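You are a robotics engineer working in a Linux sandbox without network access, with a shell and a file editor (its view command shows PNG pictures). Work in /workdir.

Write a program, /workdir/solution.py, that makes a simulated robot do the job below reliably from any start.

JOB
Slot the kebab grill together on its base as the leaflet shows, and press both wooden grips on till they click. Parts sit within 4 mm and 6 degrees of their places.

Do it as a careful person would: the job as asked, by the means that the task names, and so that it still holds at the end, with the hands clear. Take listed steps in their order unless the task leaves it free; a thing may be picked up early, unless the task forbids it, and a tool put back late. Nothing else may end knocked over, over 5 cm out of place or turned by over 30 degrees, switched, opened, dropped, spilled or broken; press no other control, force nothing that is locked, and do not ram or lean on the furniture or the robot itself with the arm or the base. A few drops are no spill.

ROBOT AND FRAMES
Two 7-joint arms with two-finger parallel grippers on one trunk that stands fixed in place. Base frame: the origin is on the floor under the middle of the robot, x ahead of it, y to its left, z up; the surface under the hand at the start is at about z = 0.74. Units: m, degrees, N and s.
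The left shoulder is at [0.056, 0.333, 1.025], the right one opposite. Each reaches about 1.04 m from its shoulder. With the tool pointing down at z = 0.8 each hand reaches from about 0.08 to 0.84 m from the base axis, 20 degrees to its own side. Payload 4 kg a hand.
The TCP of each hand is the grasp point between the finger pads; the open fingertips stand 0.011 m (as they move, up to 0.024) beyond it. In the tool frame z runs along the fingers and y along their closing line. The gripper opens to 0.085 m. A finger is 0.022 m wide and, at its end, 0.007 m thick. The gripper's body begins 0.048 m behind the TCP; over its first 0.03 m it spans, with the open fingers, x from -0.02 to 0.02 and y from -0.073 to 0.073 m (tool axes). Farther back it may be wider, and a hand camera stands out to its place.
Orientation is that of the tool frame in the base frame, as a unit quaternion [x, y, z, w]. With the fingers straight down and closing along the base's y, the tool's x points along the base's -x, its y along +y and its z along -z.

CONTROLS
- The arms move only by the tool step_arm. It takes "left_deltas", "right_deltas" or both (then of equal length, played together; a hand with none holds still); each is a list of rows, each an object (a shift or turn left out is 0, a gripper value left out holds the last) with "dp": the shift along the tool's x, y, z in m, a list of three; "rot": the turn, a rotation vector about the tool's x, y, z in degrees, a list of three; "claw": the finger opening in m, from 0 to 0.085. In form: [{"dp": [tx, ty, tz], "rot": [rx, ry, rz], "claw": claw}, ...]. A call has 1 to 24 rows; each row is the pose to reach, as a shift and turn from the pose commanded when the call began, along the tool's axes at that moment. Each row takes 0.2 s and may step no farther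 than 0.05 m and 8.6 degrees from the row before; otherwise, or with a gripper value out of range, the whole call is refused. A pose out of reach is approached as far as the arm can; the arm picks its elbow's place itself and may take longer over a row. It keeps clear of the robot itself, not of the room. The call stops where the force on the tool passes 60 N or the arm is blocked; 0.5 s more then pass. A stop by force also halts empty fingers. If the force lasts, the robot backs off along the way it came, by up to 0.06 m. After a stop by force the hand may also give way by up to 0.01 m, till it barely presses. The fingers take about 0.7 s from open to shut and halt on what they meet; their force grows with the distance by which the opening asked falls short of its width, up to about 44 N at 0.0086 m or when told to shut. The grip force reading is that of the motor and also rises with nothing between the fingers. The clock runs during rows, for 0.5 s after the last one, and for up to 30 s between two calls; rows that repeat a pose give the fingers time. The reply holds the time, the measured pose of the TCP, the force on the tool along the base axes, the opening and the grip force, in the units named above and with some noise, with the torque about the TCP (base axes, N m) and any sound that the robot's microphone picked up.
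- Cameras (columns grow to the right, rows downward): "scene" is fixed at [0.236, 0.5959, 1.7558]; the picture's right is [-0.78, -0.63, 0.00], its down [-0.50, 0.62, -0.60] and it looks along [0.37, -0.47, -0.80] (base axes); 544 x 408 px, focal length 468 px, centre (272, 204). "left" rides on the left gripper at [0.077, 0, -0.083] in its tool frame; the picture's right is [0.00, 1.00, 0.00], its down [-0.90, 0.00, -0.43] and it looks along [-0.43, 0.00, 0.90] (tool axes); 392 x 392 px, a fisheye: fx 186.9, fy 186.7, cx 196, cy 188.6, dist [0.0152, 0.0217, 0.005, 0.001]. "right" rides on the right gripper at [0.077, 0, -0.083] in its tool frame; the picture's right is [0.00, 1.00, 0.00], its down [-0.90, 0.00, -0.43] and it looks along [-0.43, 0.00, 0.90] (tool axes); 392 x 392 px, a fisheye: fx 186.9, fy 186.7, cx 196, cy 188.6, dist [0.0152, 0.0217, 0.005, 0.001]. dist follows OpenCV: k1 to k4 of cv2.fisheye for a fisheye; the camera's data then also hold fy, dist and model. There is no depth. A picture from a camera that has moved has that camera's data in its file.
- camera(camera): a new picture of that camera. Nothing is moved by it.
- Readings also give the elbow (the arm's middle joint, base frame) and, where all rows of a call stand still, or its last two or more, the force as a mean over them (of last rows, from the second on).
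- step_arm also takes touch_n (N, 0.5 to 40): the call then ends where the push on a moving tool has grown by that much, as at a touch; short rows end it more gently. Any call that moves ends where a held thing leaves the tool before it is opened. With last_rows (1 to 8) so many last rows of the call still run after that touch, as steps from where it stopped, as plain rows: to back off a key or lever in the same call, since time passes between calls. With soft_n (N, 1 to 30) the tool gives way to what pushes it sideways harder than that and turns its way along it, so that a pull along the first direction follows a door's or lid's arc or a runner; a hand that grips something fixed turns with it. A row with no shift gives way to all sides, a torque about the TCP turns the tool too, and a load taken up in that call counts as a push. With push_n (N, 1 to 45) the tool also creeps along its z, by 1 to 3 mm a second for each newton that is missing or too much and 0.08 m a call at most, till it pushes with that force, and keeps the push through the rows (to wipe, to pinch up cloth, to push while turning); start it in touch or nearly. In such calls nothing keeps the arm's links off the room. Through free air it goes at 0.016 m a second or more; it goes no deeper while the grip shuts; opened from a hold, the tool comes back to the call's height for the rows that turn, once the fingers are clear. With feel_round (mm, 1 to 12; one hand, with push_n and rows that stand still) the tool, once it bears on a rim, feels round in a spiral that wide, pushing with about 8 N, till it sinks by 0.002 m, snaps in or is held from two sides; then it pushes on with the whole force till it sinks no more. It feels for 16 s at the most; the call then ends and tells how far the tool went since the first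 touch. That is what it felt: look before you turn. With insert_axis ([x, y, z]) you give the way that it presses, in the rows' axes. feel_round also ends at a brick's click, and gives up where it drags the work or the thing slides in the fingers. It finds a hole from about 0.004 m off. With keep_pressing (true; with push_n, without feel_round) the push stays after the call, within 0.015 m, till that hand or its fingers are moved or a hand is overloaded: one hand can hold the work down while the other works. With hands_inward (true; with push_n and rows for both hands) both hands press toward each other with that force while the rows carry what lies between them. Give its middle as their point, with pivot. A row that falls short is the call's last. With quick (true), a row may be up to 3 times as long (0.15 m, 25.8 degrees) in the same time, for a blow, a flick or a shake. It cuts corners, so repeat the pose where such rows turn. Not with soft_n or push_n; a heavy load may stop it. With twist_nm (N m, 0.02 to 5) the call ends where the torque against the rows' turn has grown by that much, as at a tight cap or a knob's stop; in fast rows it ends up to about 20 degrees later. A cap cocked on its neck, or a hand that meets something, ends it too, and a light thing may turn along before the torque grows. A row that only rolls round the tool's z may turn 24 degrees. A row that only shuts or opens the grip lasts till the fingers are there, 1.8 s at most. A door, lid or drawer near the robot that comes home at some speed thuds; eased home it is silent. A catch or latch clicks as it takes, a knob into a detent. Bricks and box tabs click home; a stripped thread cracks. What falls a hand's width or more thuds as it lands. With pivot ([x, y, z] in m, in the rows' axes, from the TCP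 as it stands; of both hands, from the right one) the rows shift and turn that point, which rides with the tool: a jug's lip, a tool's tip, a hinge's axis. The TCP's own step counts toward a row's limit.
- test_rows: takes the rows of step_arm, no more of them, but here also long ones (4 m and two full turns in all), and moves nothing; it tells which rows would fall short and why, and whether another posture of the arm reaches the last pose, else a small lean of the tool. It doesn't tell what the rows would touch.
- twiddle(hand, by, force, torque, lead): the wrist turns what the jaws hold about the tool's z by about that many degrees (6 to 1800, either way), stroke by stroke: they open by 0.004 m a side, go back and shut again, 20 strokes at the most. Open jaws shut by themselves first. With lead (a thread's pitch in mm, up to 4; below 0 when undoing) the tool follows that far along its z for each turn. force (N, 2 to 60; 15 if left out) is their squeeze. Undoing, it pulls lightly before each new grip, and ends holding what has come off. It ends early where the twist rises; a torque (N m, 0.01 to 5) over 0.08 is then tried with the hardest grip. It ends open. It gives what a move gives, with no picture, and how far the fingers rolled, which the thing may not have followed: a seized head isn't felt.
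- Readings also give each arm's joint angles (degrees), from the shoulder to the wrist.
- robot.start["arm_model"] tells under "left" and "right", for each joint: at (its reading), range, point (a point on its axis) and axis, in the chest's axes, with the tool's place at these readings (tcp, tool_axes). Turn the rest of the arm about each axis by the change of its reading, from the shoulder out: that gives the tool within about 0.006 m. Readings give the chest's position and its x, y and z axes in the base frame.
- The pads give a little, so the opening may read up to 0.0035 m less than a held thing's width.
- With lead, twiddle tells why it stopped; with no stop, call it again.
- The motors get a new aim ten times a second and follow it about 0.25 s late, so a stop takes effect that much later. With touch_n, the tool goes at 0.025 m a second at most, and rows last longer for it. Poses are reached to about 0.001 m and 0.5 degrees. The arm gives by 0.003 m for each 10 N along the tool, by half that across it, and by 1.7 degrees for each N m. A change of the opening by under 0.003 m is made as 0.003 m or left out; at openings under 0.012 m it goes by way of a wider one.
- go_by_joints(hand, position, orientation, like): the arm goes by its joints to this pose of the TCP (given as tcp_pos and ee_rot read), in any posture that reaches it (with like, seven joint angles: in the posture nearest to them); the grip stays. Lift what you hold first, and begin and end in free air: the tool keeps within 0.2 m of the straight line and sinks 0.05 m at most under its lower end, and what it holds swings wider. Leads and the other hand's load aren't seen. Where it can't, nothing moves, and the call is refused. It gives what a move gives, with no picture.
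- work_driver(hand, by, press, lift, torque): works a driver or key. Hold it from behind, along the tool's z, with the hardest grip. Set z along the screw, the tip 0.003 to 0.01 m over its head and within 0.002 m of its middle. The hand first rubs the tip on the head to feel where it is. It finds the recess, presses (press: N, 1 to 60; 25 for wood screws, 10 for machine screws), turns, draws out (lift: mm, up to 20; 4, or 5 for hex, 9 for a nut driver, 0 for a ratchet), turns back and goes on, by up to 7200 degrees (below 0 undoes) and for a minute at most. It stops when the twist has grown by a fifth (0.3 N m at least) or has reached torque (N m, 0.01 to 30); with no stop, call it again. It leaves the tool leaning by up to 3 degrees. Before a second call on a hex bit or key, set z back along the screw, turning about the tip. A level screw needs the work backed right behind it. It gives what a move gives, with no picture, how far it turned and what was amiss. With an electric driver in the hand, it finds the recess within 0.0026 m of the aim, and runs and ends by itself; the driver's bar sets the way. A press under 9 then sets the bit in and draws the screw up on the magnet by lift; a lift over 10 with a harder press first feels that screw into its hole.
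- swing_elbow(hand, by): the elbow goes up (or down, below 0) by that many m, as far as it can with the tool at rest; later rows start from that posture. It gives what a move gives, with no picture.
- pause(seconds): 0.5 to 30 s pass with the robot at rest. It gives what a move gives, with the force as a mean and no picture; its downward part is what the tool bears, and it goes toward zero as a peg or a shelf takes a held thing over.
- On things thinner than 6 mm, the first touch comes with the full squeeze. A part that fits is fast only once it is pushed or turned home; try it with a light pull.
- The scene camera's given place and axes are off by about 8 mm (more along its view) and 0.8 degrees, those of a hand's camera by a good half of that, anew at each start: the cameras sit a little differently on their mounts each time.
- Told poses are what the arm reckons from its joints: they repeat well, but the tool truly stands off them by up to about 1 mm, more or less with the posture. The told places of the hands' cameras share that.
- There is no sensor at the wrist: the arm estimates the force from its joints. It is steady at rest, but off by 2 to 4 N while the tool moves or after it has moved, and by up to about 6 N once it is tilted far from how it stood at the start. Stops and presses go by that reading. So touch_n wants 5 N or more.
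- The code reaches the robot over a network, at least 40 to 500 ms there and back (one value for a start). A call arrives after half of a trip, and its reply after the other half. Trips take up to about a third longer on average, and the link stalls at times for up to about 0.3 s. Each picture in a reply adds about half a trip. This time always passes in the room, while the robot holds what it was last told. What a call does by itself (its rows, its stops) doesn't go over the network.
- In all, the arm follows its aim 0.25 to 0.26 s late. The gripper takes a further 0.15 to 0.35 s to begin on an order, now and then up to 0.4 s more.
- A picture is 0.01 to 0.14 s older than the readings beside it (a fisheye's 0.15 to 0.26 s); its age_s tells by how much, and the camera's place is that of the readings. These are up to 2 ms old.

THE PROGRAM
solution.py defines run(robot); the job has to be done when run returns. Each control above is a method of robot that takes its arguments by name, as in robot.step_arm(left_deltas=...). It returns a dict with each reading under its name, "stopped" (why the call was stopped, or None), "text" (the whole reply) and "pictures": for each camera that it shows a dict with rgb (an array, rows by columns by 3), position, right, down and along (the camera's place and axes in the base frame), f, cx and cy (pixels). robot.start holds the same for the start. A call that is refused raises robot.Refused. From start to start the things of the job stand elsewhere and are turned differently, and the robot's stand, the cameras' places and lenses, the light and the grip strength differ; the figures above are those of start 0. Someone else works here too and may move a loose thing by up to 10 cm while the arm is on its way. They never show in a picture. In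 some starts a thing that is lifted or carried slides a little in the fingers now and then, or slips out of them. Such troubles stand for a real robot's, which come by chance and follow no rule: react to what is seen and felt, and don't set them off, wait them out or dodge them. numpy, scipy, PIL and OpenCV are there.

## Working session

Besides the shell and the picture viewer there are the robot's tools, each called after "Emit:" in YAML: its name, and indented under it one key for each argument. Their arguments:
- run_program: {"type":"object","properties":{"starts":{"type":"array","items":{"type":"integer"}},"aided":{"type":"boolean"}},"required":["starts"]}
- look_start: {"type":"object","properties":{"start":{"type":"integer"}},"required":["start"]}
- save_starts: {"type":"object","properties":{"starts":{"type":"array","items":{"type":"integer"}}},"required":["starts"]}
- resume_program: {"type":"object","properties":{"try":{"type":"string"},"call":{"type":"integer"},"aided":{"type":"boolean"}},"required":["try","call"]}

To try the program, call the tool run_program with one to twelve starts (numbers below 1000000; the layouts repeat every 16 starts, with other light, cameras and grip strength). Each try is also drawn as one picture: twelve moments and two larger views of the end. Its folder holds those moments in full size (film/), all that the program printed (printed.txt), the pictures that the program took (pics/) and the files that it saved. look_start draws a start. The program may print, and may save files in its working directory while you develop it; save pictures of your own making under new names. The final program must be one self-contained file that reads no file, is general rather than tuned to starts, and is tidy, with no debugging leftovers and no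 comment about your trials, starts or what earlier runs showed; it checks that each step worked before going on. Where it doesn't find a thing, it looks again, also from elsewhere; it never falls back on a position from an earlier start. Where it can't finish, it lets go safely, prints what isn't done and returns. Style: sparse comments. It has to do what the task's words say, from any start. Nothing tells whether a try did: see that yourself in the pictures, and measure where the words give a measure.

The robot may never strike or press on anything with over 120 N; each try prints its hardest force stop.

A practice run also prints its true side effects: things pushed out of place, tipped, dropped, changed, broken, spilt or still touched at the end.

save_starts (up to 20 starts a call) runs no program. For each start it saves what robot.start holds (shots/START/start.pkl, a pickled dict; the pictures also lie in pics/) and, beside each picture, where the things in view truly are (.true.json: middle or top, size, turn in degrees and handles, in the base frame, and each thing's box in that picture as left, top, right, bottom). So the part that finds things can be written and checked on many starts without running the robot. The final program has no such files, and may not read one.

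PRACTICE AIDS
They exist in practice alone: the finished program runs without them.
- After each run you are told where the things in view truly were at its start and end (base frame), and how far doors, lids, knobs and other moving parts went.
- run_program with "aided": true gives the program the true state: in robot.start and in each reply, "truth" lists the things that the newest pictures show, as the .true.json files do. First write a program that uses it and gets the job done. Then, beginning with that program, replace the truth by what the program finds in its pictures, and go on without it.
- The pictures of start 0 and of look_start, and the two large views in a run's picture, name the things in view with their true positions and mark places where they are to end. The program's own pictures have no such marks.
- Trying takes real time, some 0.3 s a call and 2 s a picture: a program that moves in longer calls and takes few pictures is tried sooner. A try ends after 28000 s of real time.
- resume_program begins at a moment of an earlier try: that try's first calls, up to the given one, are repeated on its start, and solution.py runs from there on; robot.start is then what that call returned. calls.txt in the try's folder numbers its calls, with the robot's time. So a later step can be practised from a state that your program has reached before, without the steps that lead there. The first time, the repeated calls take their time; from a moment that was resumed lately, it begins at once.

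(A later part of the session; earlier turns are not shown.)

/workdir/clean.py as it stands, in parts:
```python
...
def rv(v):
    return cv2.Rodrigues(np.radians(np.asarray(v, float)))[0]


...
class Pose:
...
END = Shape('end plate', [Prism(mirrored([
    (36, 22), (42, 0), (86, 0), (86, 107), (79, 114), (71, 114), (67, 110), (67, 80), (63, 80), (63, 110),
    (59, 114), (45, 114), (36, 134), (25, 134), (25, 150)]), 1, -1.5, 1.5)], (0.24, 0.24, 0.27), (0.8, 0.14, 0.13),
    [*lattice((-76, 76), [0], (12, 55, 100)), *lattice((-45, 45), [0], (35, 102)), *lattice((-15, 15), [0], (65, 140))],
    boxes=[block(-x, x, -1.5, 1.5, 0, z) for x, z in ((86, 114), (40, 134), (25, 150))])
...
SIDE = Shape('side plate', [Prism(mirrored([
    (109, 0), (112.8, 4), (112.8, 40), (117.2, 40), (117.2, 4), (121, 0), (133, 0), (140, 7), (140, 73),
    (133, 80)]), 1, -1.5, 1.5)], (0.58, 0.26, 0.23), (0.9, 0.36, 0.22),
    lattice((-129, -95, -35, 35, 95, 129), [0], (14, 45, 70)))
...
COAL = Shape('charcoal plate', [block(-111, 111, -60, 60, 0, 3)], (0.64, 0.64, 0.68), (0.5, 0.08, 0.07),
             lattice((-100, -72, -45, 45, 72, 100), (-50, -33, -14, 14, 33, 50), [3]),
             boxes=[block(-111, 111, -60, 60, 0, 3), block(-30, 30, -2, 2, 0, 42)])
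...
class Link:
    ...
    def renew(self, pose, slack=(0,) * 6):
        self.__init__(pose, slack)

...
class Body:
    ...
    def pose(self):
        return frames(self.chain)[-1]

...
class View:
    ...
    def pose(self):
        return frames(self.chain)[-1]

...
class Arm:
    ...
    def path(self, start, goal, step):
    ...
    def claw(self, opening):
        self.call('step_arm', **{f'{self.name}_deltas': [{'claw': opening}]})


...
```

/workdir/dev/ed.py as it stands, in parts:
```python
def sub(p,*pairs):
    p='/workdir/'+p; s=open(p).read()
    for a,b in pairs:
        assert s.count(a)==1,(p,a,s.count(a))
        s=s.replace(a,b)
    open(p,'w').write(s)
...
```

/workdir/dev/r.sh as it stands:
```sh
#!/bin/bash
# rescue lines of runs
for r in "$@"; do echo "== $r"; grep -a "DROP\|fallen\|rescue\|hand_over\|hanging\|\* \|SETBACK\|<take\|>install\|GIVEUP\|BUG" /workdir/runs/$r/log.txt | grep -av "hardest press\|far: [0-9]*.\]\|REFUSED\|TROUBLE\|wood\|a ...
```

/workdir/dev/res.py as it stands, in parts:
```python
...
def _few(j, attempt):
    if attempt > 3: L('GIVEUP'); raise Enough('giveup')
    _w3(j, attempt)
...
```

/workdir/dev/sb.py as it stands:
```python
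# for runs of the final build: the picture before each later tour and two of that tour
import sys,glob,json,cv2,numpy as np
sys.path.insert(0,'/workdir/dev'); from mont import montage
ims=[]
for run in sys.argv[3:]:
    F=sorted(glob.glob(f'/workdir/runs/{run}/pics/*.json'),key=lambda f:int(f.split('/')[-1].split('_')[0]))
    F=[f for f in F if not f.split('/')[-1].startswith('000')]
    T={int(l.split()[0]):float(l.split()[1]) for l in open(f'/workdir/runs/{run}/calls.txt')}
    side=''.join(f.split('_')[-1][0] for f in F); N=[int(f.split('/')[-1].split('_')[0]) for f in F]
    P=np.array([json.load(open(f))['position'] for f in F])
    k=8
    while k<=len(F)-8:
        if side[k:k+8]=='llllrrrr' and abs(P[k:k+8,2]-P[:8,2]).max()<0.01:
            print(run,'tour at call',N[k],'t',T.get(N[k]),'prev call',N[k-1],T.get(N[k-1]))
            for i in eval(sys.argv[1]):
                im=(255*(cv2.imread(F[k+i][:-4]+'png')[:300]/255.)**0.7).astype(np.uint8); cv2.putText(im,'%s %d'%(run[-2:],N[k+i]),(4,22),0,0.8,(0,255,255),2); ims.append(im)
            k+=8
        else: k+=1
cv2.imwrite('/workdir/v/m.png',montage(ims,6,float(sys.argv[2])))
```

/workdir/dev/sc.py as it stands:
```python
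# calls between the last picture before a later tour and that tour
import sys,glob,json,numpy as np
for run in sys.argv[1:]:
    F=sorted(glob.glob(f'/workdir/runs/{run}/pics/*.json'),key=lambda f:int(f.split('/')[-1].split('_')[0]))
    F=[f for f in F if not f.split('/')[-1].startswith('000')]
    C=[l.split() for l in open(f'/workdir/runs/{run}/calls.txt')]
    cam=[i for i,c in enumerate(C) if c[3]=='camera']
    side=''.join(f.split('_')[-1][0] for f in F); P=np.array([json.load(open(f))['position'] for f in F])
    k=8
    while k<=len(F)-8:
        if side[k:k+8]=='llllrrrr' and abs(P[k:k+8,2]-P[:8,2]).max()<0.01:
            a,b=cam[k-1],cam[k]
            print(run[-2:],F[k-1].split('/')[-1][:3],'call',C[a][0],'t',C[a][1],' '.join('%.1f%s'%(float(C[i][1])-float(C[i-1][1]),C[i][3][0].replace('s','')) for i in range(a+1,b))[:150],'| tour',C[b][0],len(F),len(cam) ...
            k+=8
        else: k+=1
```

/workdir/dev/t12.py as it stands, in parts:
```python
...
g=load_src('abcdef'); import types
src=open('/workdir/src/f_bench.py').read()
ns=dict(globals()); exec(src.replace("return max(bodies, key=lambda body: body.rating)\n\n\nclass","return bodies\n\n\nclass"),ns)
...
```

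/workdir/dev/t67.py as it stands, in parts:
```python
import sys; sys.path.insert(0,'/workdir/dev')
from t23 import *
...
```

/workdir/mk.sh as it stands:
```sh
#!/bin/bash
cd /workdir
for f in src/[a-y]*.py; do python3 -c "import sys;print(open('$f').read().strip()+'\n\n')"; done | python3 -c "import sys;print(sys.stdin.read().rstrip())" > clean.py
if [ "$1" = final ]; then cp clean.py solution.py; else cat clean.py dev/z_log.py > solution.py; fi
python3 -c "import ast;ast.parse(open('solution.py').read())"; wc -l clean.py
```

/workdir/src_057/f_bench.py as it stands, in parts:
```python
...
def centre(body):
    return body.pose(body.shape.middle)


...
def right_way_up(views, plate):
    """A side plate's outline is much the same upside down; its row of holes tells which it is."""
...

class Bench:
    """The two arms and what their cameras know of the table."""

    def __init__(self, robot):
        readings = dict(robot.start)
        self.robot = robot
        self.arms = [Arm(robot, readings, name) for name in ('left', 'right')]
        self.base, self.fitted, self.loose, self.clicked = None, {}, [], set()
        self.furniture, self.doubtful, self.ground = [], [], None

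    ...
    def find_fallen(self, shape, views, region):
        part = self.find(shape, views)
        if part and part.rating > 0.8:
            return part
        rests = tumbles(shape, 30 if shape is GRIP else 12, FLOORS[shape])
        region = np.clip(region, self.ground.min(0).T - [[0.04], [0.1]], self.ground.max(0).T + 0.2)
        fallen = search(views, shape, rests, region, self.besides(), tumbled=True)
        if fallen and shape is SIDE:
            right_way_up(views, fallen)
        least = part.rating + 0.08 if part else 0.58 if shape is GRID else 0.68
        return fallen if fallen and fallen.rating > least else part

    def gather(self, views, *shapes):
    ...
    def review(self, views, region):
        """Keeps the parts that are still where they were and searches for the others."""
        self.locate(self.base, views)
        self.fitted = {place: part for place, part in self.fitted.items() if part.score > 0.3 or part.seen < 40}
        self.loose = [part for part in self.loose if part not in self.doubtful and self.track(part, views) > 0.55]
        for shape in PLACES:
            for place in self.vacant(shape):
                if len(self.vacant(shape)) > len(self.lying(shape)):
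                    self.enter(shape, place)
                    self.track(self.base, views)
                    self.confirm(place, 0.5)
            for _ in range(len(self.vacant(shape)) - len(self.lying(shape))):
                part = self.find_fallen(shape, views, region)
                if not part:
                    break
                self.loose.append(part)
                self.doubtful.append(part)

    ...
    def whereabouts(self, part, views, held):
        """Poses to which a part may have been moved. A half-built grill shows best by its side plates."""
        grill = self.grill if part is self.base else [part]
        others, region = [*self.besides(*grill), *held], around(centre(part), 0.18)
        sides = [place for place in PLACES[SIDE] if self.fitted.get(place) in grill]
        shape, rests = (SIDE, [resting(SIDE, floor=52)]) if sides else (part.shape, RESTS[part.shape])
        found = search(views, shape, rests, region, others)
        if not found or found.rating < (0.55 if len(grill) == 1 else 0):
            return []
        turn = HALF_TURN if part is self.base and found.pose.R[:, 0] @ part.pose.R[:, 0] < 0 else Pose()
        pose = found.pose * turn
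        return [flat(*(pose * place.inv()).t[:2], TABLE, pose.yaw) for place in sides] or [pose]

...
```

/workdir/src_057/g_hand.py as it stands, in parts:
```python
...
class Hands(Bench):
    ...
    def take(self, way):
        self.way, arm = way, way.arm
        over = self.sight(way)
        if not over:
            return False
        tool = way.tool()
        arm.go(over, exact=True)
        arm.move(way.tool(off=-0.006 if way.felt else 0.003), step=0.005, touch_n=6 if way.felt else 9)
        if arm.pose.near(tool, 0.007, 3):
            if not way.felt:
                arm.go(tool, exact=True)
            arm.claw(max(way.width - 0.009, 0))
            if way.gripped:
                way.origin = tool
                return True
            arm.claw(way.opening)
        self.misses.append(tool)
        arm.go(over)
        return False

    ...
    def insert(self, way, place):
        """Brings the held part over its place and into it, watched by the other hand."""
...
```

```bash
cd /workdir; export OMP_NUM_THREADS=1; cat > v/e.py <<'EOF'
import sys; sys.path.insert(0,'/workdir/dev')
from ed import *
sub('src/f_bench.py',('''class Bench:
''','''def turn_over(coal):
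    """The charcoal plate looks alike from both sides: its tab is taken to be on top till a pinch misses it."""
    coal.chain[0].renew(coal.pose * Pose(0.003 * Z, rv(180 * X)))


class Bench:
'''),
('''            right_way_up(views, fallen)
''','''            right_way_up(views, fallen)
        if fallen and shape is COAL and fallen.pose.tilt > 90:
            turn_over(fallen)
'''),
('''        self.fitted = {place: part for place, part in self.fitted.items() if part.score > 0.3 or part.seen < 40}
''','''        seen = [part for part in self.fitted.values() if part.score > 0.3 or part.seen < 40]
        locked = any(part.shape is SIDE for part in seen)
        self.fitted = {place: part for place, part in self.fitted.items()
                       if part in seen or locked and part.shape is END}
'''),
('''        if not found or found.rating < (0.55 if len(grill) == 1 else 0):
            return []
''','''        if not found or found.rating < (0.55 if len(grill) == 1 else 0) or any(
                body.shape is shape and norm(centre(body) - centre(found)) < 0.02 for body in others):
            return []
'''))
sub('src/g_hand.py',('''            arm.claw(way.opening)
        self.misses.append(tool)
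''','''            if way.part.shape is COAL and way.part.tumbled and way.part.pose.tilt > 15 and not way.loaded:
                turn_over(way.part)
            arm.claw(way.opening)
        self.misses.append(tool)
'''))
EOF
python3 v/e.py; grep -n "camera" runs/058_start134/calls.txt | awk '$2>795 && $2<830' | head -3; awk '$2>796 && $2<822' runs/058_start134/calls.txt | sed 's/ s step_arm//' | tr '\n' ';'; grep -a "tour\|DROP" runs/058_start134/log.txt runs/058_start128/log.txt | cut -c1-80 | head -12; awk '$2>345 && $2<372' runs/058_start128/calls.txt | sed 's/ s step_arm//' | tr '\n' ';'
```

```text
524:524 800.3 s camera
534:534 815.4 s camera
539:539 825.1 s camera
521 797.3;522 798.9 s pause;523 800.2;524 800.3 s camera;525 801.6;526 805.6 s go_by_joints;527 806.6;528 807.7;529 810.5 s go_by_joints;530 811.6;531 813.0;532 814.2;533 815.2;534 815.4 s camera;535 816.5;runs/058_start134/log.txt: 116.7  tour 0
runs/058_start134/log.txt: 800.2   DROP charcoal plate [0.6186 0.09   0.9703]
runs/058_start134/log.txt: 905.9  tour 56
runs/058_start134/log.txt:1037.6  tour 64
runs/058_start134/log.txt:1170.5  tour 72
runs/058_start134/log.txt:1298.8  tour 80
runs/058_start128/log.txt: 112.3  tour 0
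runs/058_start128/log.txt: 458.1  tour 21
runs/058_start128/log.txt: 610.8  tour 30
runs/058_start128/log.txt: 761.2  tour 39
runs/058_start128/log.txt: 916.6  tour 48
205 345.1;206 346.4;207 348.0;208 349.9;209 350.0 s camera;210 351.0;211 356.6 s go_by_joints;212 357.6;213 358.5;214 361.3 s go_by_joints;215 362.3;216 363.3;217 364.2;218 365.2;219 365.3 s camera;220 366.3;
```

```bash
cd /workdir; export OMP_NUM_THREADS=1; sed -i 's/ and way.part.pose.tilt > 15 and not way.loaded/ and not way.loaded/' src/g_hand.py; python3 dev/res.py 058_start134 55 5 "[0.62,0.09,0.97]"; sed -i 's/if attempt > 3: L/if attempt > 1: L/' solution.py
```

```text
1901 clean.py
```

Emit:
resume_program:
  try: "058_start134"
  call: 528
  aided: true

```text
start 134: the program ran to its end; ended at 1055 s after 145 calls; force stops 0; side effects: none; picture: runs/059_start134/film.png
truly, at the start (base frame, m): grill base middle [0.68, 0.12, 0.758], turned -90.0 degrees; grill end plate middle [0.682, 0.44, 0.827], turned 0.0 degrees; grill end plate middle [0.746, 0.44, 0.827], turned 0.0 degrees; grill side plate middle [0.554, 0.44, 0.792], turned -90.0 degrees; grill side plate middle [0.618, 0.44, 0.792], turned -90.0 degrees; charcoal plate middle [0.559, -0.173, 0.761], turned -79.0 degrees; wire grid middle [0.797, -0.159, 0.759], turned 91.0 degrees; wooden grip middle [0.487, 0.285, 0.751], turned -138.0 degrees; wooden grip middle [0.52, 0.187, 0.751], turned 143.0 degrees
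truly, at the end (base frame, m): grill base middle [0.626, 0.115, 0.758], turned -90.0 degrees; grill end plate middle [0.625, 0.23, 0.827], turned -90.0 degrees; grill end plate middle [0.626, 0.0, 0.827], turned -90.0 degrees; grill side plate middle [0.562, 0.114, 0.832], turned -90.0 degrees; grill side plate middle [0.69, 0.115, 0.832], turned 90.0 degrees; charcoal plate middle [0.627, 0.115, 0.816], turned -89.0 degrees; wire grid middle [0.797, -0.159, 0.759], turned 91.0 degrees; wooden grip middle [0.474, 0.3, 0.751], turned 120.0 degrees; wooden grip middle [0.65, -0.099, 0.751], turned 180.0 degrees
```

```bash
cd /workdir; export OMP_NUM_THREADS=1; W=170 dev/r.sh 059_start134 | head -20; python3 dev/res.py 058_start128 20 2 "[0.74,0.33,1.0]"; sed -i 's/if attempt > 3: L/if attempt > 2: L/' solution.py
```

```text
== 059_start134
 908.4 fallen charcoal plate ('char[0.601 0.028 0.919] y93', '0.95', True, 'err [-1.2 -0.3 2.4] t13/13')
 971.4 <take left char[0.601 0.03 0.92 ] y93 w3 lean13 c0.0 gap 0.0029 force 19.6 span 0.623 [ 22. 43. -2. 65. -11. 67. -113.]
 971.4 >install left char[0.601 0.03 0.92 ] y93 w3 lean13 c0.0 P[0. 0. 0.055] y0
 990.3 hanging #10 slid [-0.6 0.6 -0.2] [ 0.5 -0.2 0. ] 0.96 err [-0.5 0.1 2.3] t0/1
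1901 clean.py
```

Emit:
resume_program:
  try: "058_start128"
  call: 213
  aided: true

```text
start 128: the program ran to its end; ended at 768 s after 235 calls; force stops 0; side effects: none; picture: runs/060_start128/film.png
truly, at the start (base frame, m): grill base middle [0.721, 0.007, 0.758], turned 177.0 degrees; grill end plate middle [0.682, 0.34, 0.827], turned 0.0 degrees; grill end plate middle [0.746, 0.34, 0.827], turned 0.0 degrees; grill side plate middle [0.554, 0.34, 0.792], turned -90.0 degrees; grill side plate middle [0.618, 0.34, 0.792], turned -90.0 degrees; charcoal plate middle [0.571, -0.324, 0.761], turned 73.0 degrees; wire grid middle [0.78, -0.255, 0.759], turned 90.0 degrees; wooden grip middle [0.494, 0.004, 0.751], turned 159.0 degrees; wooden grip middle [0.505, -0.113, 0.751], turned 96.0 degrees
truly, at the end (base frame, m): grill base middle [0.615, 0.012, 0.758], turned 176.0 degrees; grill end plate middle [0.73, 0.004, 0.827], turned 176.0 degrees; grill end plate middle [0.5, 0.021, 0.827], turned 176.0 degrees; grill side plate middle [0.554, 0.34, 0.792], turned -90.0 degrees; grill side plate middle [0.618, 0.34, 0.792], turned -90.0 degrees; charcoal plate middle [0.571, -0.324, 0.761], turned 73.0 degrees; wire grid middle [0.78, -0.255, 0.759], turned 90.0 degrees; wooden grip middle [0.631, -0.157, 0.751], turned 90.0 degrees; wooden grip middle [0.7, 0.175, 0.751], turned 90.0 degrees
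```

```bash
cd /workdir; W=170 dev/r.sh 060_start128 | head -30
```

```text
== 060_start128
 457.0 fallen end plate ('end [0.713 0.335 0.838] y90', '0.82', True, 'err [-0.8 -0.1 0.1] t26/26')
 457.0 >rescue right end [0.713 0.335 0.838] y90 w3 lean72 c11.2
 526.8 <take right end [0.713 0.334 0.838] y89 w3 lean71 c11.2 gap 0.0028 force 31.0 span 0.680 [ 25. 79. -4. 45. -90. 48. -33.]
 526.8 >hand_over right end [0.713 0.334 0.838] y89 w3 lean145 c11.2 left end [ 0.58 -0.1 0.954] y0 w3 lean90 c0.0
 548.9 hanging #10 slid [-0.1 0.3 -2.3] [ 0.3 -86.7 -0.2] 0.84 err [-1.7 1.2 0.5] t75/75
 548.9 <hand_over right end [0.713 0.334 0.838] y89 w3 lean71 c11.2 cpu 1
 548.9 >hand_over right end [0.713 0.334 0.838] y89 w3 lean71 c11.2 left end [ 0.48 -0.1 0.951] y0 w3 lean75 c0.0
 588.5 hanging #12 slid [-0.3 0. 1.1] [ 0.1 0. -0.1] 0.84 err [-0.5 1.4 -0.2] t75/75
 601.0 <hand_over left end [ 0.478 -0.101 0.951] y0 w3 lean75 c0.0 cpu 1
 601.0 >install left end [ 0.478 -0.101 0.951] y0 w3 lean75 c0.0 P[0.115 0. 0.012] y90
 635.5 hanging #14 slid [-0.8 0.5 -0.4] [-0.1 -0.5 -0.1] 0.87 err [-0.9 0.3 1.3] t0/0
 695.4 <take left end [0.679 0.34 0.827] y90 w3 lean40 c2.0 gap 0.0028 force 30.7 span 0.646 [ 25. 57. 16. 58. 26. 76. -114.]
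 695.4 >install left end [0.679 0.34 0.827] y90 w3 lean40 c2.0 P[-0.115 0. 0.012] y90
```

```bash
cd /workdir; cp -r src src_061; ./mk.sh final; awk 'length>120{print FILENAME": "FNR}' solution.py; python3 -m pyflakes solution.py 2>&1 | head; grep -n "truth\|open(\|pickle" solution.py | head; cp solution.py final_061.py
```

```text
1901 clean.py
python3.13: No module named pyflakes
```

Emit:
run_program:
  starts: [72,73,74,75,76,77,78,79,80,81,82,83]

```text
start 72: the program ran to its end; ended at 1381 s after 788 calls; force stops 0; side effects: none; picture: runs/061_start72/film.png
truly, at the start (base frame, m): grill base middle [0.567, 0.119, 0.758], turned 172.0 degrees; grill end plate middle [0.582, 0.39, 0.827], turned 0.0 degrees; grill end plate middle [0.646, 0.39, 0.827], turned 0.0 degrees; grill side plate middle [0.454, 0.39, 0.792], turned -90.0 degrees; grill side plate middle [0.518, 0.39, 0.792], turned -90.0 degrees; charcoal plate middle [0.427, -0.238, 0.761], turned -81.0 degrees; wire grid middle [0.669, -0.271, 0.759], turned -77.0 degrees; wooden grip middle [0.628, -0.082, 0.751], turned 145.0 degrees; wooden grip middle [0.484, -0.061, 0.751], turned -124.0 degrees
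truly, at the end (base frame, m): grill base middle [0.567, 0.119, 0.758], turned 172.0 degrees; grill end plate middle [0.453, 0.135, 0.827], turned 172.0 degrees; grill end plate middle [0.681, 0.105, 0.827], turned 172.0 degrees; grill side plate middle [0.576, 0.184, 0.832], turned 172.0 degrees; grill side plate middle [0.558, 0.056, 0.832], turned 172.0 degrees; charcoal plate middle [0.568, 0.12, 0.816], turned 172.0 degrees; wire grid middle [0.566, 0.121, 0.887], turned -8.0 degrees; wooden grip middle [0.681, 0.105, 0.9], turned 173.0 degrees; wooden grip middle [0.454, 0.135, 0.9], turned 172.0 degrees
The grill is put together.

start 73: the program ran to its end; ended at 1364 s after 826 calls; force stops 0; side effects: none; picture: runs/061_start73/film.png
truly, at the start (base frame, m): grill base middle [0.601, 0.118, 0.758], turned -103.0 degrees; grill end plate middle [0.582, 0.44, 0.827], turned 0.0 degrees; grill end plate middle [0.646, 0.44, 0.827], turned 0.0 degrees; grill side plate middle [0.454, 0.44, 0.792], turned -90.0 degrees; grill side plate middle [0.518, 0.44, 0.792], turned -90.0 degrees; charcoal plate middle [0.468, -0.235, 0.761], turned 71.0 degrees; wire grid middle [0.684, -0.238, 0.759], turned -78.0 degrees; wooden grip middle [0.399, 0.148, 0.751], turned -99.0 degrees; wooden grip middle [0.421, -0.043, 0.751], turned -179.0 degrees; leaflet middle [0.919, 0.038, 0.873], turned -94.0 degrees
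truly, at the end (base frame, m): grill base middle [0.602, 0.109, 0.758], turned -103.0 degrees; grill end plate middle [0.628, 0.221, 0.827], turned -103.0 degrees; grill end plate middle [0.576, -0.003, 0.827], turned -103.0 degrees; grill side plate middle [0.539, 0.123, 0.832], turned -103.0 degrees; grill side plate middle [0.664, 0.094, 0.832], turned -103.0 degrees; charcoal plate middle [0.603, 0.107, 0.816], turned 77.0 degrees; wire grid middle [0.603, 0.11, 0.887], turned -103.0 degrees; wooden grip middle [0.628, 0.22, 0.9], turned -102.0 degrees; wooden grip middle [0.576, -0.003, 0.9], turned -102.0 degrees
The grill is put together.

start 74: the program ran to its end; ended at 1369 s after 893 calls; force stops 0; side effects: none; picture: runs/061_start74/film.png
truly, at the start (base frame, m): grill base middle [0.529, 0.021, 0.758], turned 89.0 degrees; grill end plate middle [0.582, 0.34, 0.827], turned 0.0 degrees; grill end plate middle [0.646, 0.34, 0.827], turned 0.0 degrees; grill side plate middle [0.454, 0.34, 0.792], turned -90.0 degrees; grill side plate middle [0.518, 0.34, 0.792], turned -90.0 degrees; charcoal plate middle [0.447, -0.333, 0.761], turned -87.0 degrees; wire grid middle [0.626, -0.338, 0.759], turned 90.0 degrees; wooden grip middle [0.379, 0.073, 0.751], turned -45.0 degrees; wooden grip middle [0.705, 0.111, 0.751], turned -129.0 degrees
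truly, at the end (base frame, m): grill base middle [0.529, 0.021, 0.758], turned 89.0 degrees; grill end plate middle [0.53, 0.136, 0.827], turned -91.0 degrees; grill end plate middle [0.527, -0.094, 0.827], turned -91.0 degrees; grill side plate middle [0.593, 0.02, 0.832], turned -91.0 degrees; grill side plate middle [0.464, 0.022, 0.832], turned 89.0 degrees; charcoal plate middle [0.53, 0.021, 0.816], turned -91.0 degrees; wire grid middle [0.529, 0.022, 0.887], turned 89.0 degrees; wooden grip middle [0.527, -0.095, 0.9], turned 89.0 degrees; wooden grip middle [0.53, 0.136, 0.9], turned -91.0 degrees
Setback: the part slipped out of the fingers
The grill is put together.

start 75: the program ran to its end; ended at 1121 s after 803 calls; force stops 0; side effects: none; picture: runs/061_start75/film.png
truly, at the start (base frame, m): grill base middle [0.651, 0.017, 0.758], turned 93.0 degrees; grill end plate middle [0.632, 0.34, 0.827], turned 0.0 degrees; grill end plate middle [0.696, 0.34, 0.827], turned 0.0 degrees; grill side plate middle [0.504, 0.34, 0.792], turned -90.0 degrees; grill side plate middle [0.568, 0.34, 0.792], turned -90.0 degrees; charcoal plate middle [0.492, -0.299, 0.761], turned -88.0 degrees; wire grid middle [0.675, -0.308, 0.759], turned -93.0 degrees; wooden grip middle [0.468, 0.105, 0.751], turned -147.0 degrees; wooden grip middle [0.45, -0.039, 0.751], turned -54.0 degrees
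truly, at the end (base frame, m): grill base middle [0.651, 0.017, 0.758], turned 93.0 degrees; grill end plate middle [0.646, 0.132, 0.827], turned -87.0 degrees; grill end plate middle [0.659, -0.097, 0.827], turned -87.0 degrees; grill side plate middle [0.588, 0.014, 0.832], turned 93.0 degrees; grill side plate middle [0.716, 0.021, 0.832], turned 93.0 degrees; charcoal plate middle [0.653, 0.018, 0.816], turned -87.0 degrees; wire grid middle [0.652, 0.019, 0.887], turned -87.0 degrees; wooden grip middle [0.646, 0.132, 0.9], turned -87.0 degrees; wooden grip middle [0.659, -0.097, 0.9], turned 93.0 degrees
The grill is put together.

start 76: the program ran to its end; ended at 1143 s after 831 calls; force stops 0; side effects: none; picture: runs/061_start76/film.png
truly, at the start (base frame, m): grill base middle [0.597, -0.008, 0.758], turned -163.0 degrees; grill end plate middle [0.582, 0.29, 0.827], turned 0.0 degrees; grill end plate middle [0.646, 0.29, 0.827], turned 0.0 degrees; grill side plate middle [0.454, 0.29, 0.792], turned -90.0 degrees; grill side plate middle [0.518, 0.29, 0.792], turned -90.0 degrees; charcoal plate middle [0.442, -0.353, 0.761], turned 86.0 degrees; wire grid middle [0.641, -0.297, 0.759], turned -78.0 degrees; wooden grip middle [0.39, 0.128, 0.751], turned 177.0 degrees; wooden grip middle [0.373, -0.128, 0.751], turned -142.0 degrees
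truly, at the end (base frame, m): grill base middle [0.574, -0.02, 0.758], turned -163.0 degrees; grill end plate middle [0.684, 0.015, 0.827], turned -163.0 degrees; grill end plate middle [0.464, -0.053, 0.827], turned -163.0 degrees; grill side plate middle [0.555, 0.042, 0.832], turned -163.0 degrees; grill side plate middle [0.593, -0.08, 0.832], turned -163.0 degrees; charcoal plate middle [0.574, -0.018, 0.816], turned 17.0 degrees; wire grid middle [0.574, -0.019, 0.887], turned 17.0 degrees; wooden grip middle [0.464, -0.053, 0.9], turned 17.0 degrees; wooden grip middle [0.684, 0.015, 0.9], turned -162.0 degrees
The grill is put together.

start 77: the program ran to its end; ended at 1432 s after 856 calls; force stops 0; side effects: none; picture: runs/061_start77/film.png
truly, at the start (base frame, m): grill base middle [0.716, 0.04, 0.758], turned -3.0 degrees; grill end plate middle [0.682, 0.34, 0.827], turned 0.0 degrees; grill end plate middle [0.746, 0.34, 0.827], turned 0.0 degrees; grill side plate middle [0.554, 0.34, 0.792], turned -90.0 degrees; grill side plate middle [0.618, 0.34, 0.792], turned -90.0 degrees; charcoal plate middle [0.53, -0.298, 0.761], turned -82.0 degrees; wire grid middle [0.759, -0.302, 0.759], turned 96.0 degrees; wooden grip middle [0.508, 0.178, 0.751], turned -180.0 degrees; wooden grip middle [0.512, -0.1, 0.751], turned 35.0 degrees
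truly, at the end (base frame, m): grill base middle [0.624, 0.042, 0.758], turned -4.0 degrees; grill end plate middle [0.738, 0.035, 0.827], turned 176.0 degrees; grill end plate middle [0.509, 0.051, 0.827], turned 176.0 degrees; grill side plate middle [0.619, -0.021, 0.832], turned 176.0 degrees; grill side plate middle [0.628, 0.107, 0.832], turned 176.0 degrees; charcoal plate middle [0.625, 0.042, 0.816], turned 176.0 degrees; wire grid middle [0.622, 0.043, 0.887], turned 176.0 degrees; wooden grip middle [0.509, 0.051, 0.9], turned -4.0 degrees; wooden grip middle [0.738, 0.035, 0.9], turned 176.0 degrees
The grill is put together.

start 78: the program ran to its end; ended at 1289 s after 773 calls; force stops 0; side effects: none; picture: runs/061_start78/film.png
truly, at the start (base frame, m): grill base middle [0.611, 0.047, 0.758], turned -85.0 degrees; grill end plate middle [0.582, 0.39, 0.827], turned 0.0 degrees; grill end plate middle [0.646, 0.39, 0.827], turned 0.0 degrees; grill side plate middle [0.454, 0.39, 0.792], turned -90.0 degrees; grill side plate middle [0.518, 0.39, 0.792], turned -90.0 degrees; charcoal plate middle [0.427, -0.275, 0.761], turned -103.0 degrees; wire grid middle [0.663, -0.25, 0.759], turned -94.0 degrees; wooden grip middle [0.449, -0.033, 0.751], turned -152.0 degrees; wooden grip middle [0.4, 0.156, 0.751], turned -62.0 degrees
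truly, at the end (base frame, m): grill base middle [0.611, 0.047, 0.758], turned -85.0 degrees; grill end plate middle [0.601, 0.161, 0.827], turned -85.0 degrees; grill end plate middle [0.62, -0.068, 0.827], turned -85.0 degrees; grill side plate middle [0.547, 0.041, 0.832], turned 95.0 degrees; grill side plate middle [0.675, 0.052, 0.832], turned 95.0 degrees; charcoal plate middle [0.611, 0.045, 0.816], turned -85.0 degrees; wire grid middle [0.611, 0.046, 0.887], turned -85.0 degrees; wooden grip middle [0.601, 0.161, 0.9], turned -85.0 degrees; wooden grip middle [0.62, -0.068, 0.9], turned 95.0 degrees
The grill is put together.

start 79: the program ran to its end; ended at 1546 s after 1032 calls; force stops 0; side effects: none; picture: runs/061_start79/film.png
truly, at the start (base frame, m): grill base middle [0.657, 0.042, 0.758], turned -8.0 degrees; grill end plate middle [0.632, 0.34, 0.827], turned 0.0 degrees; grill end plate middle [0.696, 0.34, 0.827], turned 0.0 degrees; grill side plate middle [0.504, 0.34, 0.792], turned -90.0 degrees; grill side plate middle [0.568, 0.34, 0.792], turned -90.0 degrees; charcoal plate middle [0.487, -0.307, 0.761], turned -96.0 degrees; wire grid middle [0.679, -0.207, 0.759], turned -80.0 degrees; wooden grip middle [0.431, 0.076, 0.751], turned 164.0 degrees; wooden grip middle [0.46, -0.108, 0.751], turned 180.0 degrees
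truly, at the end (base frame, m): grill base middle [0.602, 0.052, 0.758], turned -8.0 degrees; grill end plate middle [0.488, 0.069, 0.827], turned 172.0 degrees; grill end plate middle [0.716, 0.037, 0.827], turned 172.0 degrees; grill side plate middle [0.593, -0.01, 0.832], turned 172.0 degrees; grill side plate middle [0.611, 0.116, 0.832], turned 172.0 degrees; charcoal plate middle [0.603, 0.053, 0.816], turned 171.0 degrees; wire grid middle [0.6, 0.053, 0.887], turned -8.0 degrees; wooden grip middle [0.488, 0.069, 0.9], turned -8.0 degrees; wooden grip middle [0.716, 0.037, 0.9], turned -8.0 degrees
Setback: the part slipped out of the fingers
The grill is put together.

start 80: the program ran to its end; ended at 1824 s after 1215 calls; force stops 0; side effects: none; picture: runs/061_start80/film.png
truly, at the start (base frame, m): grill base middle [0.721, 0.007, 0.758], turned 177.0 degrees; grill end plate middle [0.682, 0.34, 0.827], turned 0.0 degrees; grill end plate middle [0.746, 0.34, 0.827], turned 0.0 degrees; grill side plate middle [0.554, 0.34, 0.792], turned -90.0 degrees; grill side plate middle [0.618, 0.34, 0.792], turned -90.0 degrees; charcoal plate middle [0.571, -0.324, 0.761], turned 73.0 degrees; wire grid middle [0.78, -0.256, 0.759], turned 90.0 degrees; wooden grip middle [0.494, 0.004, 0.751], turned 159.0 degrees; wooden grip middle [0.505, -0.113, 0.751], turned 96.0 degrees
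truly, at the end (base frame, m): grill base middle [0.616, 0.012, 0.758], turned 176.0 degrees; grill end plate middle [0.731, 0.005, 0.827], turned -4.0 degrees; grill end plate middle [0.501, 0.02, 0.827], turned 176.0 degrees; grill side plate middle [0.611, -0.052, 0.832], turned 176.0 degrees; grill side plate middle [0.62, 0.077, 0.832], turned 176.0 degrees; charcoal plate middle [0.617, 0.013, 0.816], turned 176.0 degrees; wire grid middle [0.616, 0.013, 0.887], turned 176.0 degrees; wooden grip middle [0.502, 0.02, 0.9], turned 176.0 degrees; wooden grip middle [0.731, 0.005, 0.9], turned -4.0 degrees
Setback: the part slipped out of the fingers
Setback: the part slipped out of the fingers
The grill is put together.

start 81: the program ran to its end; ended at 1995 s after 1221 calls; force stops 0; side effects: mangal grip1 on the floor; picture: runs/061_start81/film.png
truly, at the start (base frame, m): grill base middle [0.555, 0.038, 0.758], turned -90.0 degrees; grill end plate middle [0.532, 0.39, 0.827], turned 0.0 degrees; grill end plate middle [0.596, 0.39, 0.827], turned 0.0 degrees; grill side plate middle [0.404, 0.39, 0.792], turned -90.0 degrees; grill side plate middle [0.468, 0.39, 0.792], turned -90.0 degrees; charcoal plate middle [0.397, -0.285, 0.761], turned -105.0 degrees; wire grid middle [0.606, -0.283, 0.759], turned -100.0 degrees; wooden grip middle [0.403, 0.025, 0.751], turned -98.0 degrees; wooden grip middle [0.329, -0.006, 0.751], turned -4.0 degrees
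truly, at the end (base frame, m): grill base middle [0.555, 0.038, 0.758], turned -90.0 degrees; grill end plate middle [0.555, 0.153, 0.827], turned -90.0 degrees; grill end plate middle [0.555, -0.077, 0.827], turned -90.0 degrees; grill side plate middle [0.619, 0.038, 0.832], turned -90.0 degrees; grill side plate middle [0.491, 0.038, 0.832], turned 90.0 degrees; charcoal plate middle [0.556, 0.038, 0.816], turned -90.0 degrees; wire grid middle [0.556, 0.039, 0.887], turned -90.0 degrees; wooden grip middle [0.555, -0.076, 0.9], turned -91.0 degrees
Setback: the part slipped out of the fingers
Setback: the part slipped out of the fingers
Setback: the wooden grip is not to be seen
Setback: the wooden grip is not to be seen
Setback: the wooden grip is not where it was
Setback: no grip is in reach
Setback: no grip is in reach
Setback: no grip is in reach
Setback: no grip is in reach
Not done: wooden grip not fitted

start 82: the program ran to its end; ended at 1724 s after 1157 calls; force stops 0; side effects: none; picture: runs/061_start82/film.png
truly, at the start (base frame, m): grill base middle [0.663, -0.05, 0.758], turned -96.0 degrees; grill end plate middle [0.682, 0.29, 0.827], turned 0.0 degrees; grill end plate middle [0.746, 0.29, 0.827], turned 0.0 degrees; grill side plate middle [0.554, 0.29, 0.792], turned -90.0 degrees; grill side plate middle [0.618, 0.29, 0.792], turned -90.0 degrees; charcoal plate middle [0.528, -0.351, 0.761], turned -98.0 degrees; wire grid middle [0.735, -0.42, 0.759], turned -74.0 degrees; wooden grip middle [0.822, -0.063, 0.751], turned 139.0 degrees; wooden grip middle [0.516, -0.154, 0.751], turned -3.0 degrees
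truly, at the end (base frame, m): grill base middle [0.663, -0.05, 0.758], turned -96.0 degrees; grill end plate middle [0.65, -0.164, 0.827], turned -96.0 degrees; grill end plate middle [0.675, 0.064, 0.827], turned 84.0 degrees; grill side plate middle [0.726, -0.057, 0.832], turned -96.0 degrees; grill side plate middle [0.599, -0.044, 0.832], turned -96.0 degrees; charcoal plate middle [0.663, -0.051, 0.816], turned -96.0 degrees; wire grid middle [0.663, -0.05, 0.887], turned -96.0 degrees; wooden grip middle [0.675, 0.064, 0.9], turned -96.0 degrees; wooden grip middle [0.65, -0.164, 0.9], turned 84.0 degrees
Setback: the part slipped out of the fingers
Setback: the part slipped out of the fingers
Setback: the part slipped out of the fingers
Setback: the part slipped out of the fingers
The grill is put together.

start 83: the program ran to its end; ended at 1327 s after 863 calls; force stops 0; side effects: none; picture: runs/061_start83/film.png
truly, at the start (base frame, m): grill base middle [0.719, -0.021, 0.758], turned -90.0 degrees; grill end plate middle [0.682, 0.29, 0.827], turned 0.0 degrees; grill end plate middle [0.746, 0.29, 0.827], turned 0.0 degrees; grill side plate middle [0.554, 0.29, 0.792], turned -90.0 degrees; grill side plate middle [0.618, 0.29, 0.792], turned -90.0 degrees; charcoal plate middle [0.53, -0.312, 0.761], turned -83.0 degrees; wire grid middle [0.747, -0.417, 0.759], turned 116.0 degrees; wooden grip middle [0.484, 0.25, 0.751], turned -13.0 degrees; wooden grip middle [0.563, -0.066, 0.751], turned 47.0 degrees
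truly, at the end (base frame, m): grill base middle [0.657, -0.024, 0.758], turned -91.0 degrees; grill end plate middle [0.657, 0.091, 0.827], turned -91.0 degrees; grill end plate middle [0.656, -0.139, 0.827], turned 89.0 degrees; grill side plate middle [0.592, -0.023, 0.832], turned 90.0 degrees; grill side plate middle [0.721, -0.024, 0.832], turned -90.0 degrees; charcoal plate middle [0.657, -0.022, 0.816], turned -91.0 degrees; wire grid middle [0.658, -0.022, 0.887], turned 90.0 degrees; wooden grip middle [0.657, 0.091, 0.9], turned -90.0 degrees; wooden grip middle [0.656, -0.139, 0.9], turned 90.0 degrees
The grill is put together.
```

```bash
cd /workdir; cmp solution.py final_061.py && echo same; cat > v/chk.py <<'EOF'
import numpy as np
R={72:[(.567,.119,172),(.453,.135,172),(.681,.105,172),(.576,.184,172),(.558,.056,172),(.568,.12,172),(.566,.121,-8),(.681,.105,173),(.454,.135,172)],
73:[(.602,.109,-103),(.628,.221,-103),(.576,-.003,-103),(.539,.123,-103),(.664,.094,-103),(.603,.107,77),(.603,.11,-103),(.628,.22,-102),(.576,-.003,-102)],
74:[(.529,.021,89),(.53,.136,-91),(.527,-.094,-91),(.593,.02,-91),(.464,.022,89),(.53,.021,-91),(.529,.022,89),(.527,-.095,89),(.53,.136,-91)],
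75:[(.651,.017,93),(.646,.132,-87),(.659,-.097,-87),(.588,.014,93),(.716,.021,93),(.653,.018,-87),(.652,.019,-87),(.646,.132,-87),(.659,-.097,93)],
76:[(.574,-.02,-163),(.684,.015,-163),(.464,-.053,-163),(.555,.042,-163),(.593,-.08,-163),(.574,-.018,17),(.574,-.019,17),(.464,-.053,17),(.684,.015,-162)],
77:[(.624,.042,-4),(.738,.035,176),(.509,.051,176),(.619,-.021,176),(.628,.107,176),(.625,.042,176),(.622,.043,176),(.509,.051,-4),(.738,.035,176)],
78:[(.611,.047,-85),(.601,.161,-85),(.62,-.068,-85),(.547,.041,95),(.675,.052,95),(.611,.045,-85),(.611,.046,-85),(.601,.161,-85),(.62,-.068,95)],
79:[(.602,.052,-8),(.488,.069,172),(.716,.037,172),(.593,-.01,172),(.611,.116,172),(.603,.053,171),(.6,.053,-8),(.488,.069,-8),(.716,.037,-8)],
80:[(.616,.012,176),(.731,.005,-4),(.501,.02,176),(.611,-.052,176),(.62,.077,176),(.617,.013,176),(.616,.013,176),(.502,.02,176),(.731,.005,-4)],
82:[(.663,-.05,-96),(.65,-.164,-96),(.675,.064,84),(.726,-.057,-96),(.599,-.044,-96),(.663,-.051,-96),(.663,-.05,-96),(.675,.064,-96),(.65,-.164,84)],
83:[(.657,-.024,-91),(.657,.091,-91),(.656,-.139,89),(.592,-.023,90),(.721,-.024,-90),(.657,-.022,-91),(.658,-.022,90),(.657,.091,-90),(.656,-.139,90)]}
N=[(115,0)]*2+[(0,65)]*2+[(0,0)]*2+[(115,0)]*2
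for s,P in R.items():
    b=P[0]; a=np.radians(b[2]); M=np.array([[np.cos(a),np.sin(a)],[-np.sin(a),np.cos(a)]])
    print(s,'worst %.1f mm'%max(np.linalg.norm(abs(M@(np.array(p[:2])-b[:2]))*1e3-n) for p,n in zip(P[1:],N)),'%d deg'%max(abs((p[2]-b[2]+90)%180-90) for p in P[1:]))
EOF
python3 v/chk.py; python3 dev/sc.py 061_start81 | cut -c1-170 | head -3; python3 dev/sb.py "(-2,-1,0,2,4,6)" 0.62 061_start81 | head -3; python3 - <<'EOF'
import cv2
im=cv2.imread('/workdir/v/m.png'); h=im.shape[0]; n=round(h/186); cv2.imwrite('/workdir/v/m.png',im[:2*h//n])
EOF
```

```text
same
72 worst 2.2 mm 1 deg
73 worst 2.2 mm 1 deg
74 worst 1.0 mm 0 deg
75 worst 2.2 mm 0 deg
76 worst 2.2 mm 1 deg
77 worst 2.2 mm 0 deg
78 worst 2.0 mm 0 deg
79 worst 2.4 mm 1 deg
80 worst 1.4 mm 0 deg
82 worst 1.7 mm 0 deg
83 worst 2.2 mm 1 deg
81 706 call 660 t 898.4 1.1 2.4 0.9 1.0 1.3 1.6 3.7 1.9 5.3g 0.9 1.0 2.4g 0.9 1.0 0.9 | tour 676 143 143
81 863 call 813 t 1139.6 1.1 2.5 1.0 2.0 1.5 3.5 1.2 4.0g 1.0 0.9 3.2g 1.5 | tour 826 143 143
81 923 call 871 t 1239.6 1.0 6.2g 1.0 30.9 3.1g 1.0 1.7 0.9 0.9 | tour 881 143 143
061_start81 tour at call 723 t 1007.0 prev call 706 974.5
061_start81 tour at call 877 t 1282.8 prev call 863 1224.6
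061_start81 tour at call 934 t 1405.6 prev call 923 1352.2
```

View /workdir/v/m.png

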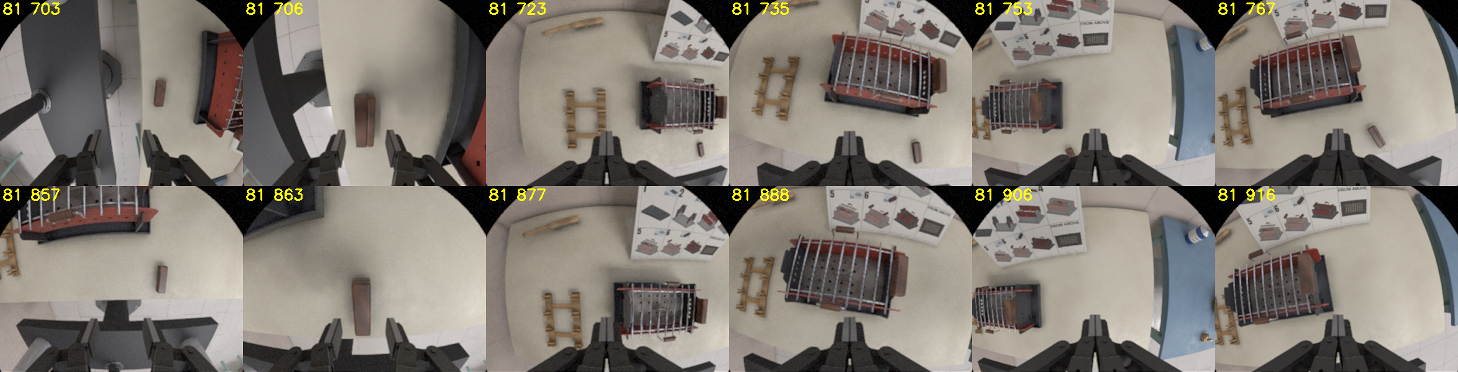

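View /workdir/runs/061_start82/film.png

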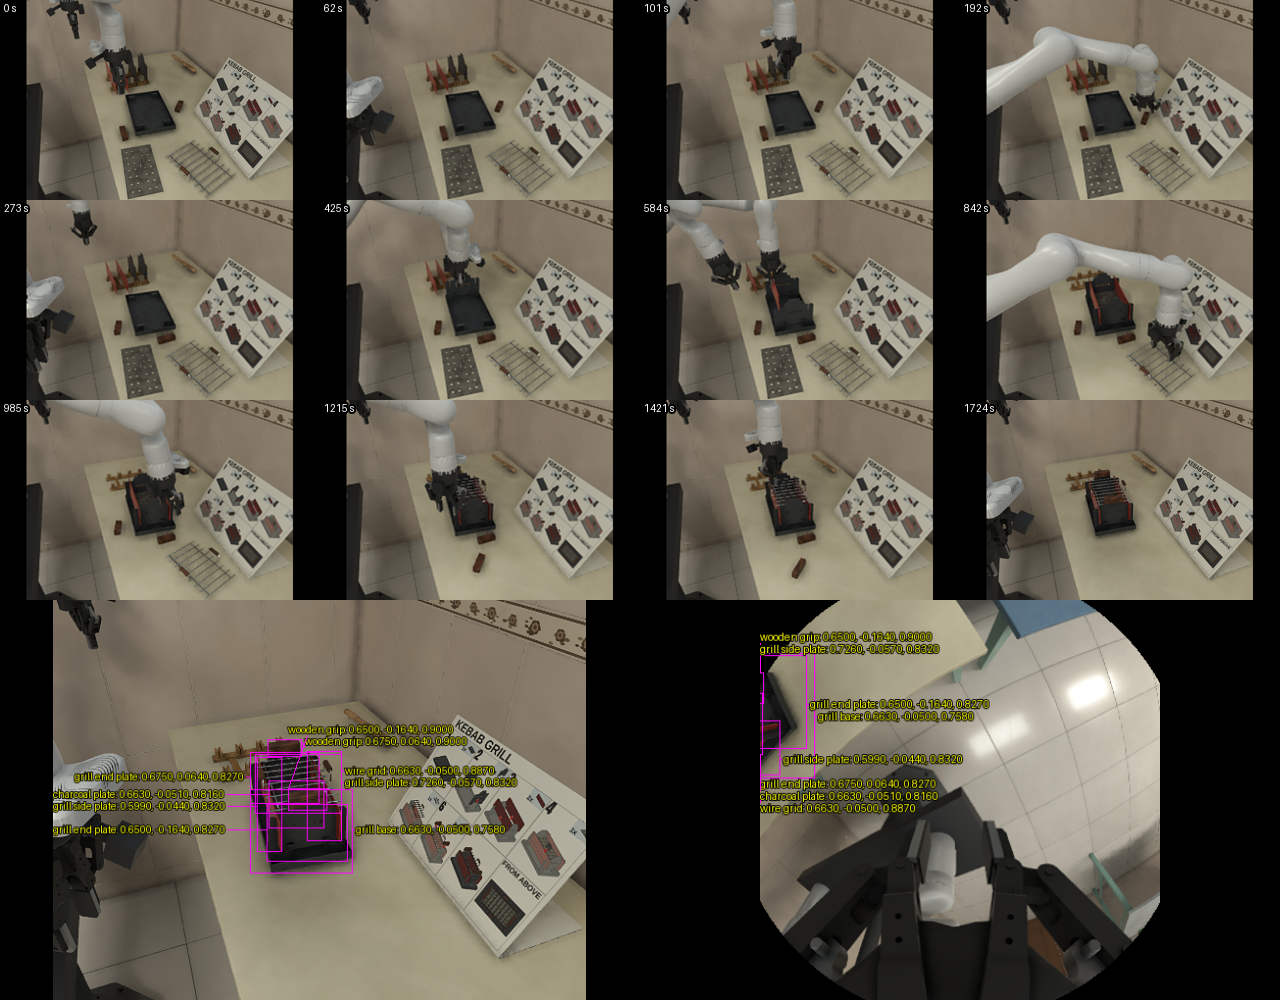

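```bash
cd /workdir && cmp solution.py final_061.py && echo identical && python3 -m py_compile solution.py && echo compiles && wc -l solution.py && grep -nE "truth|open\(|pickle|\.json" solution.py | head
```

```text
identical
compiles
1901 solution.py
```

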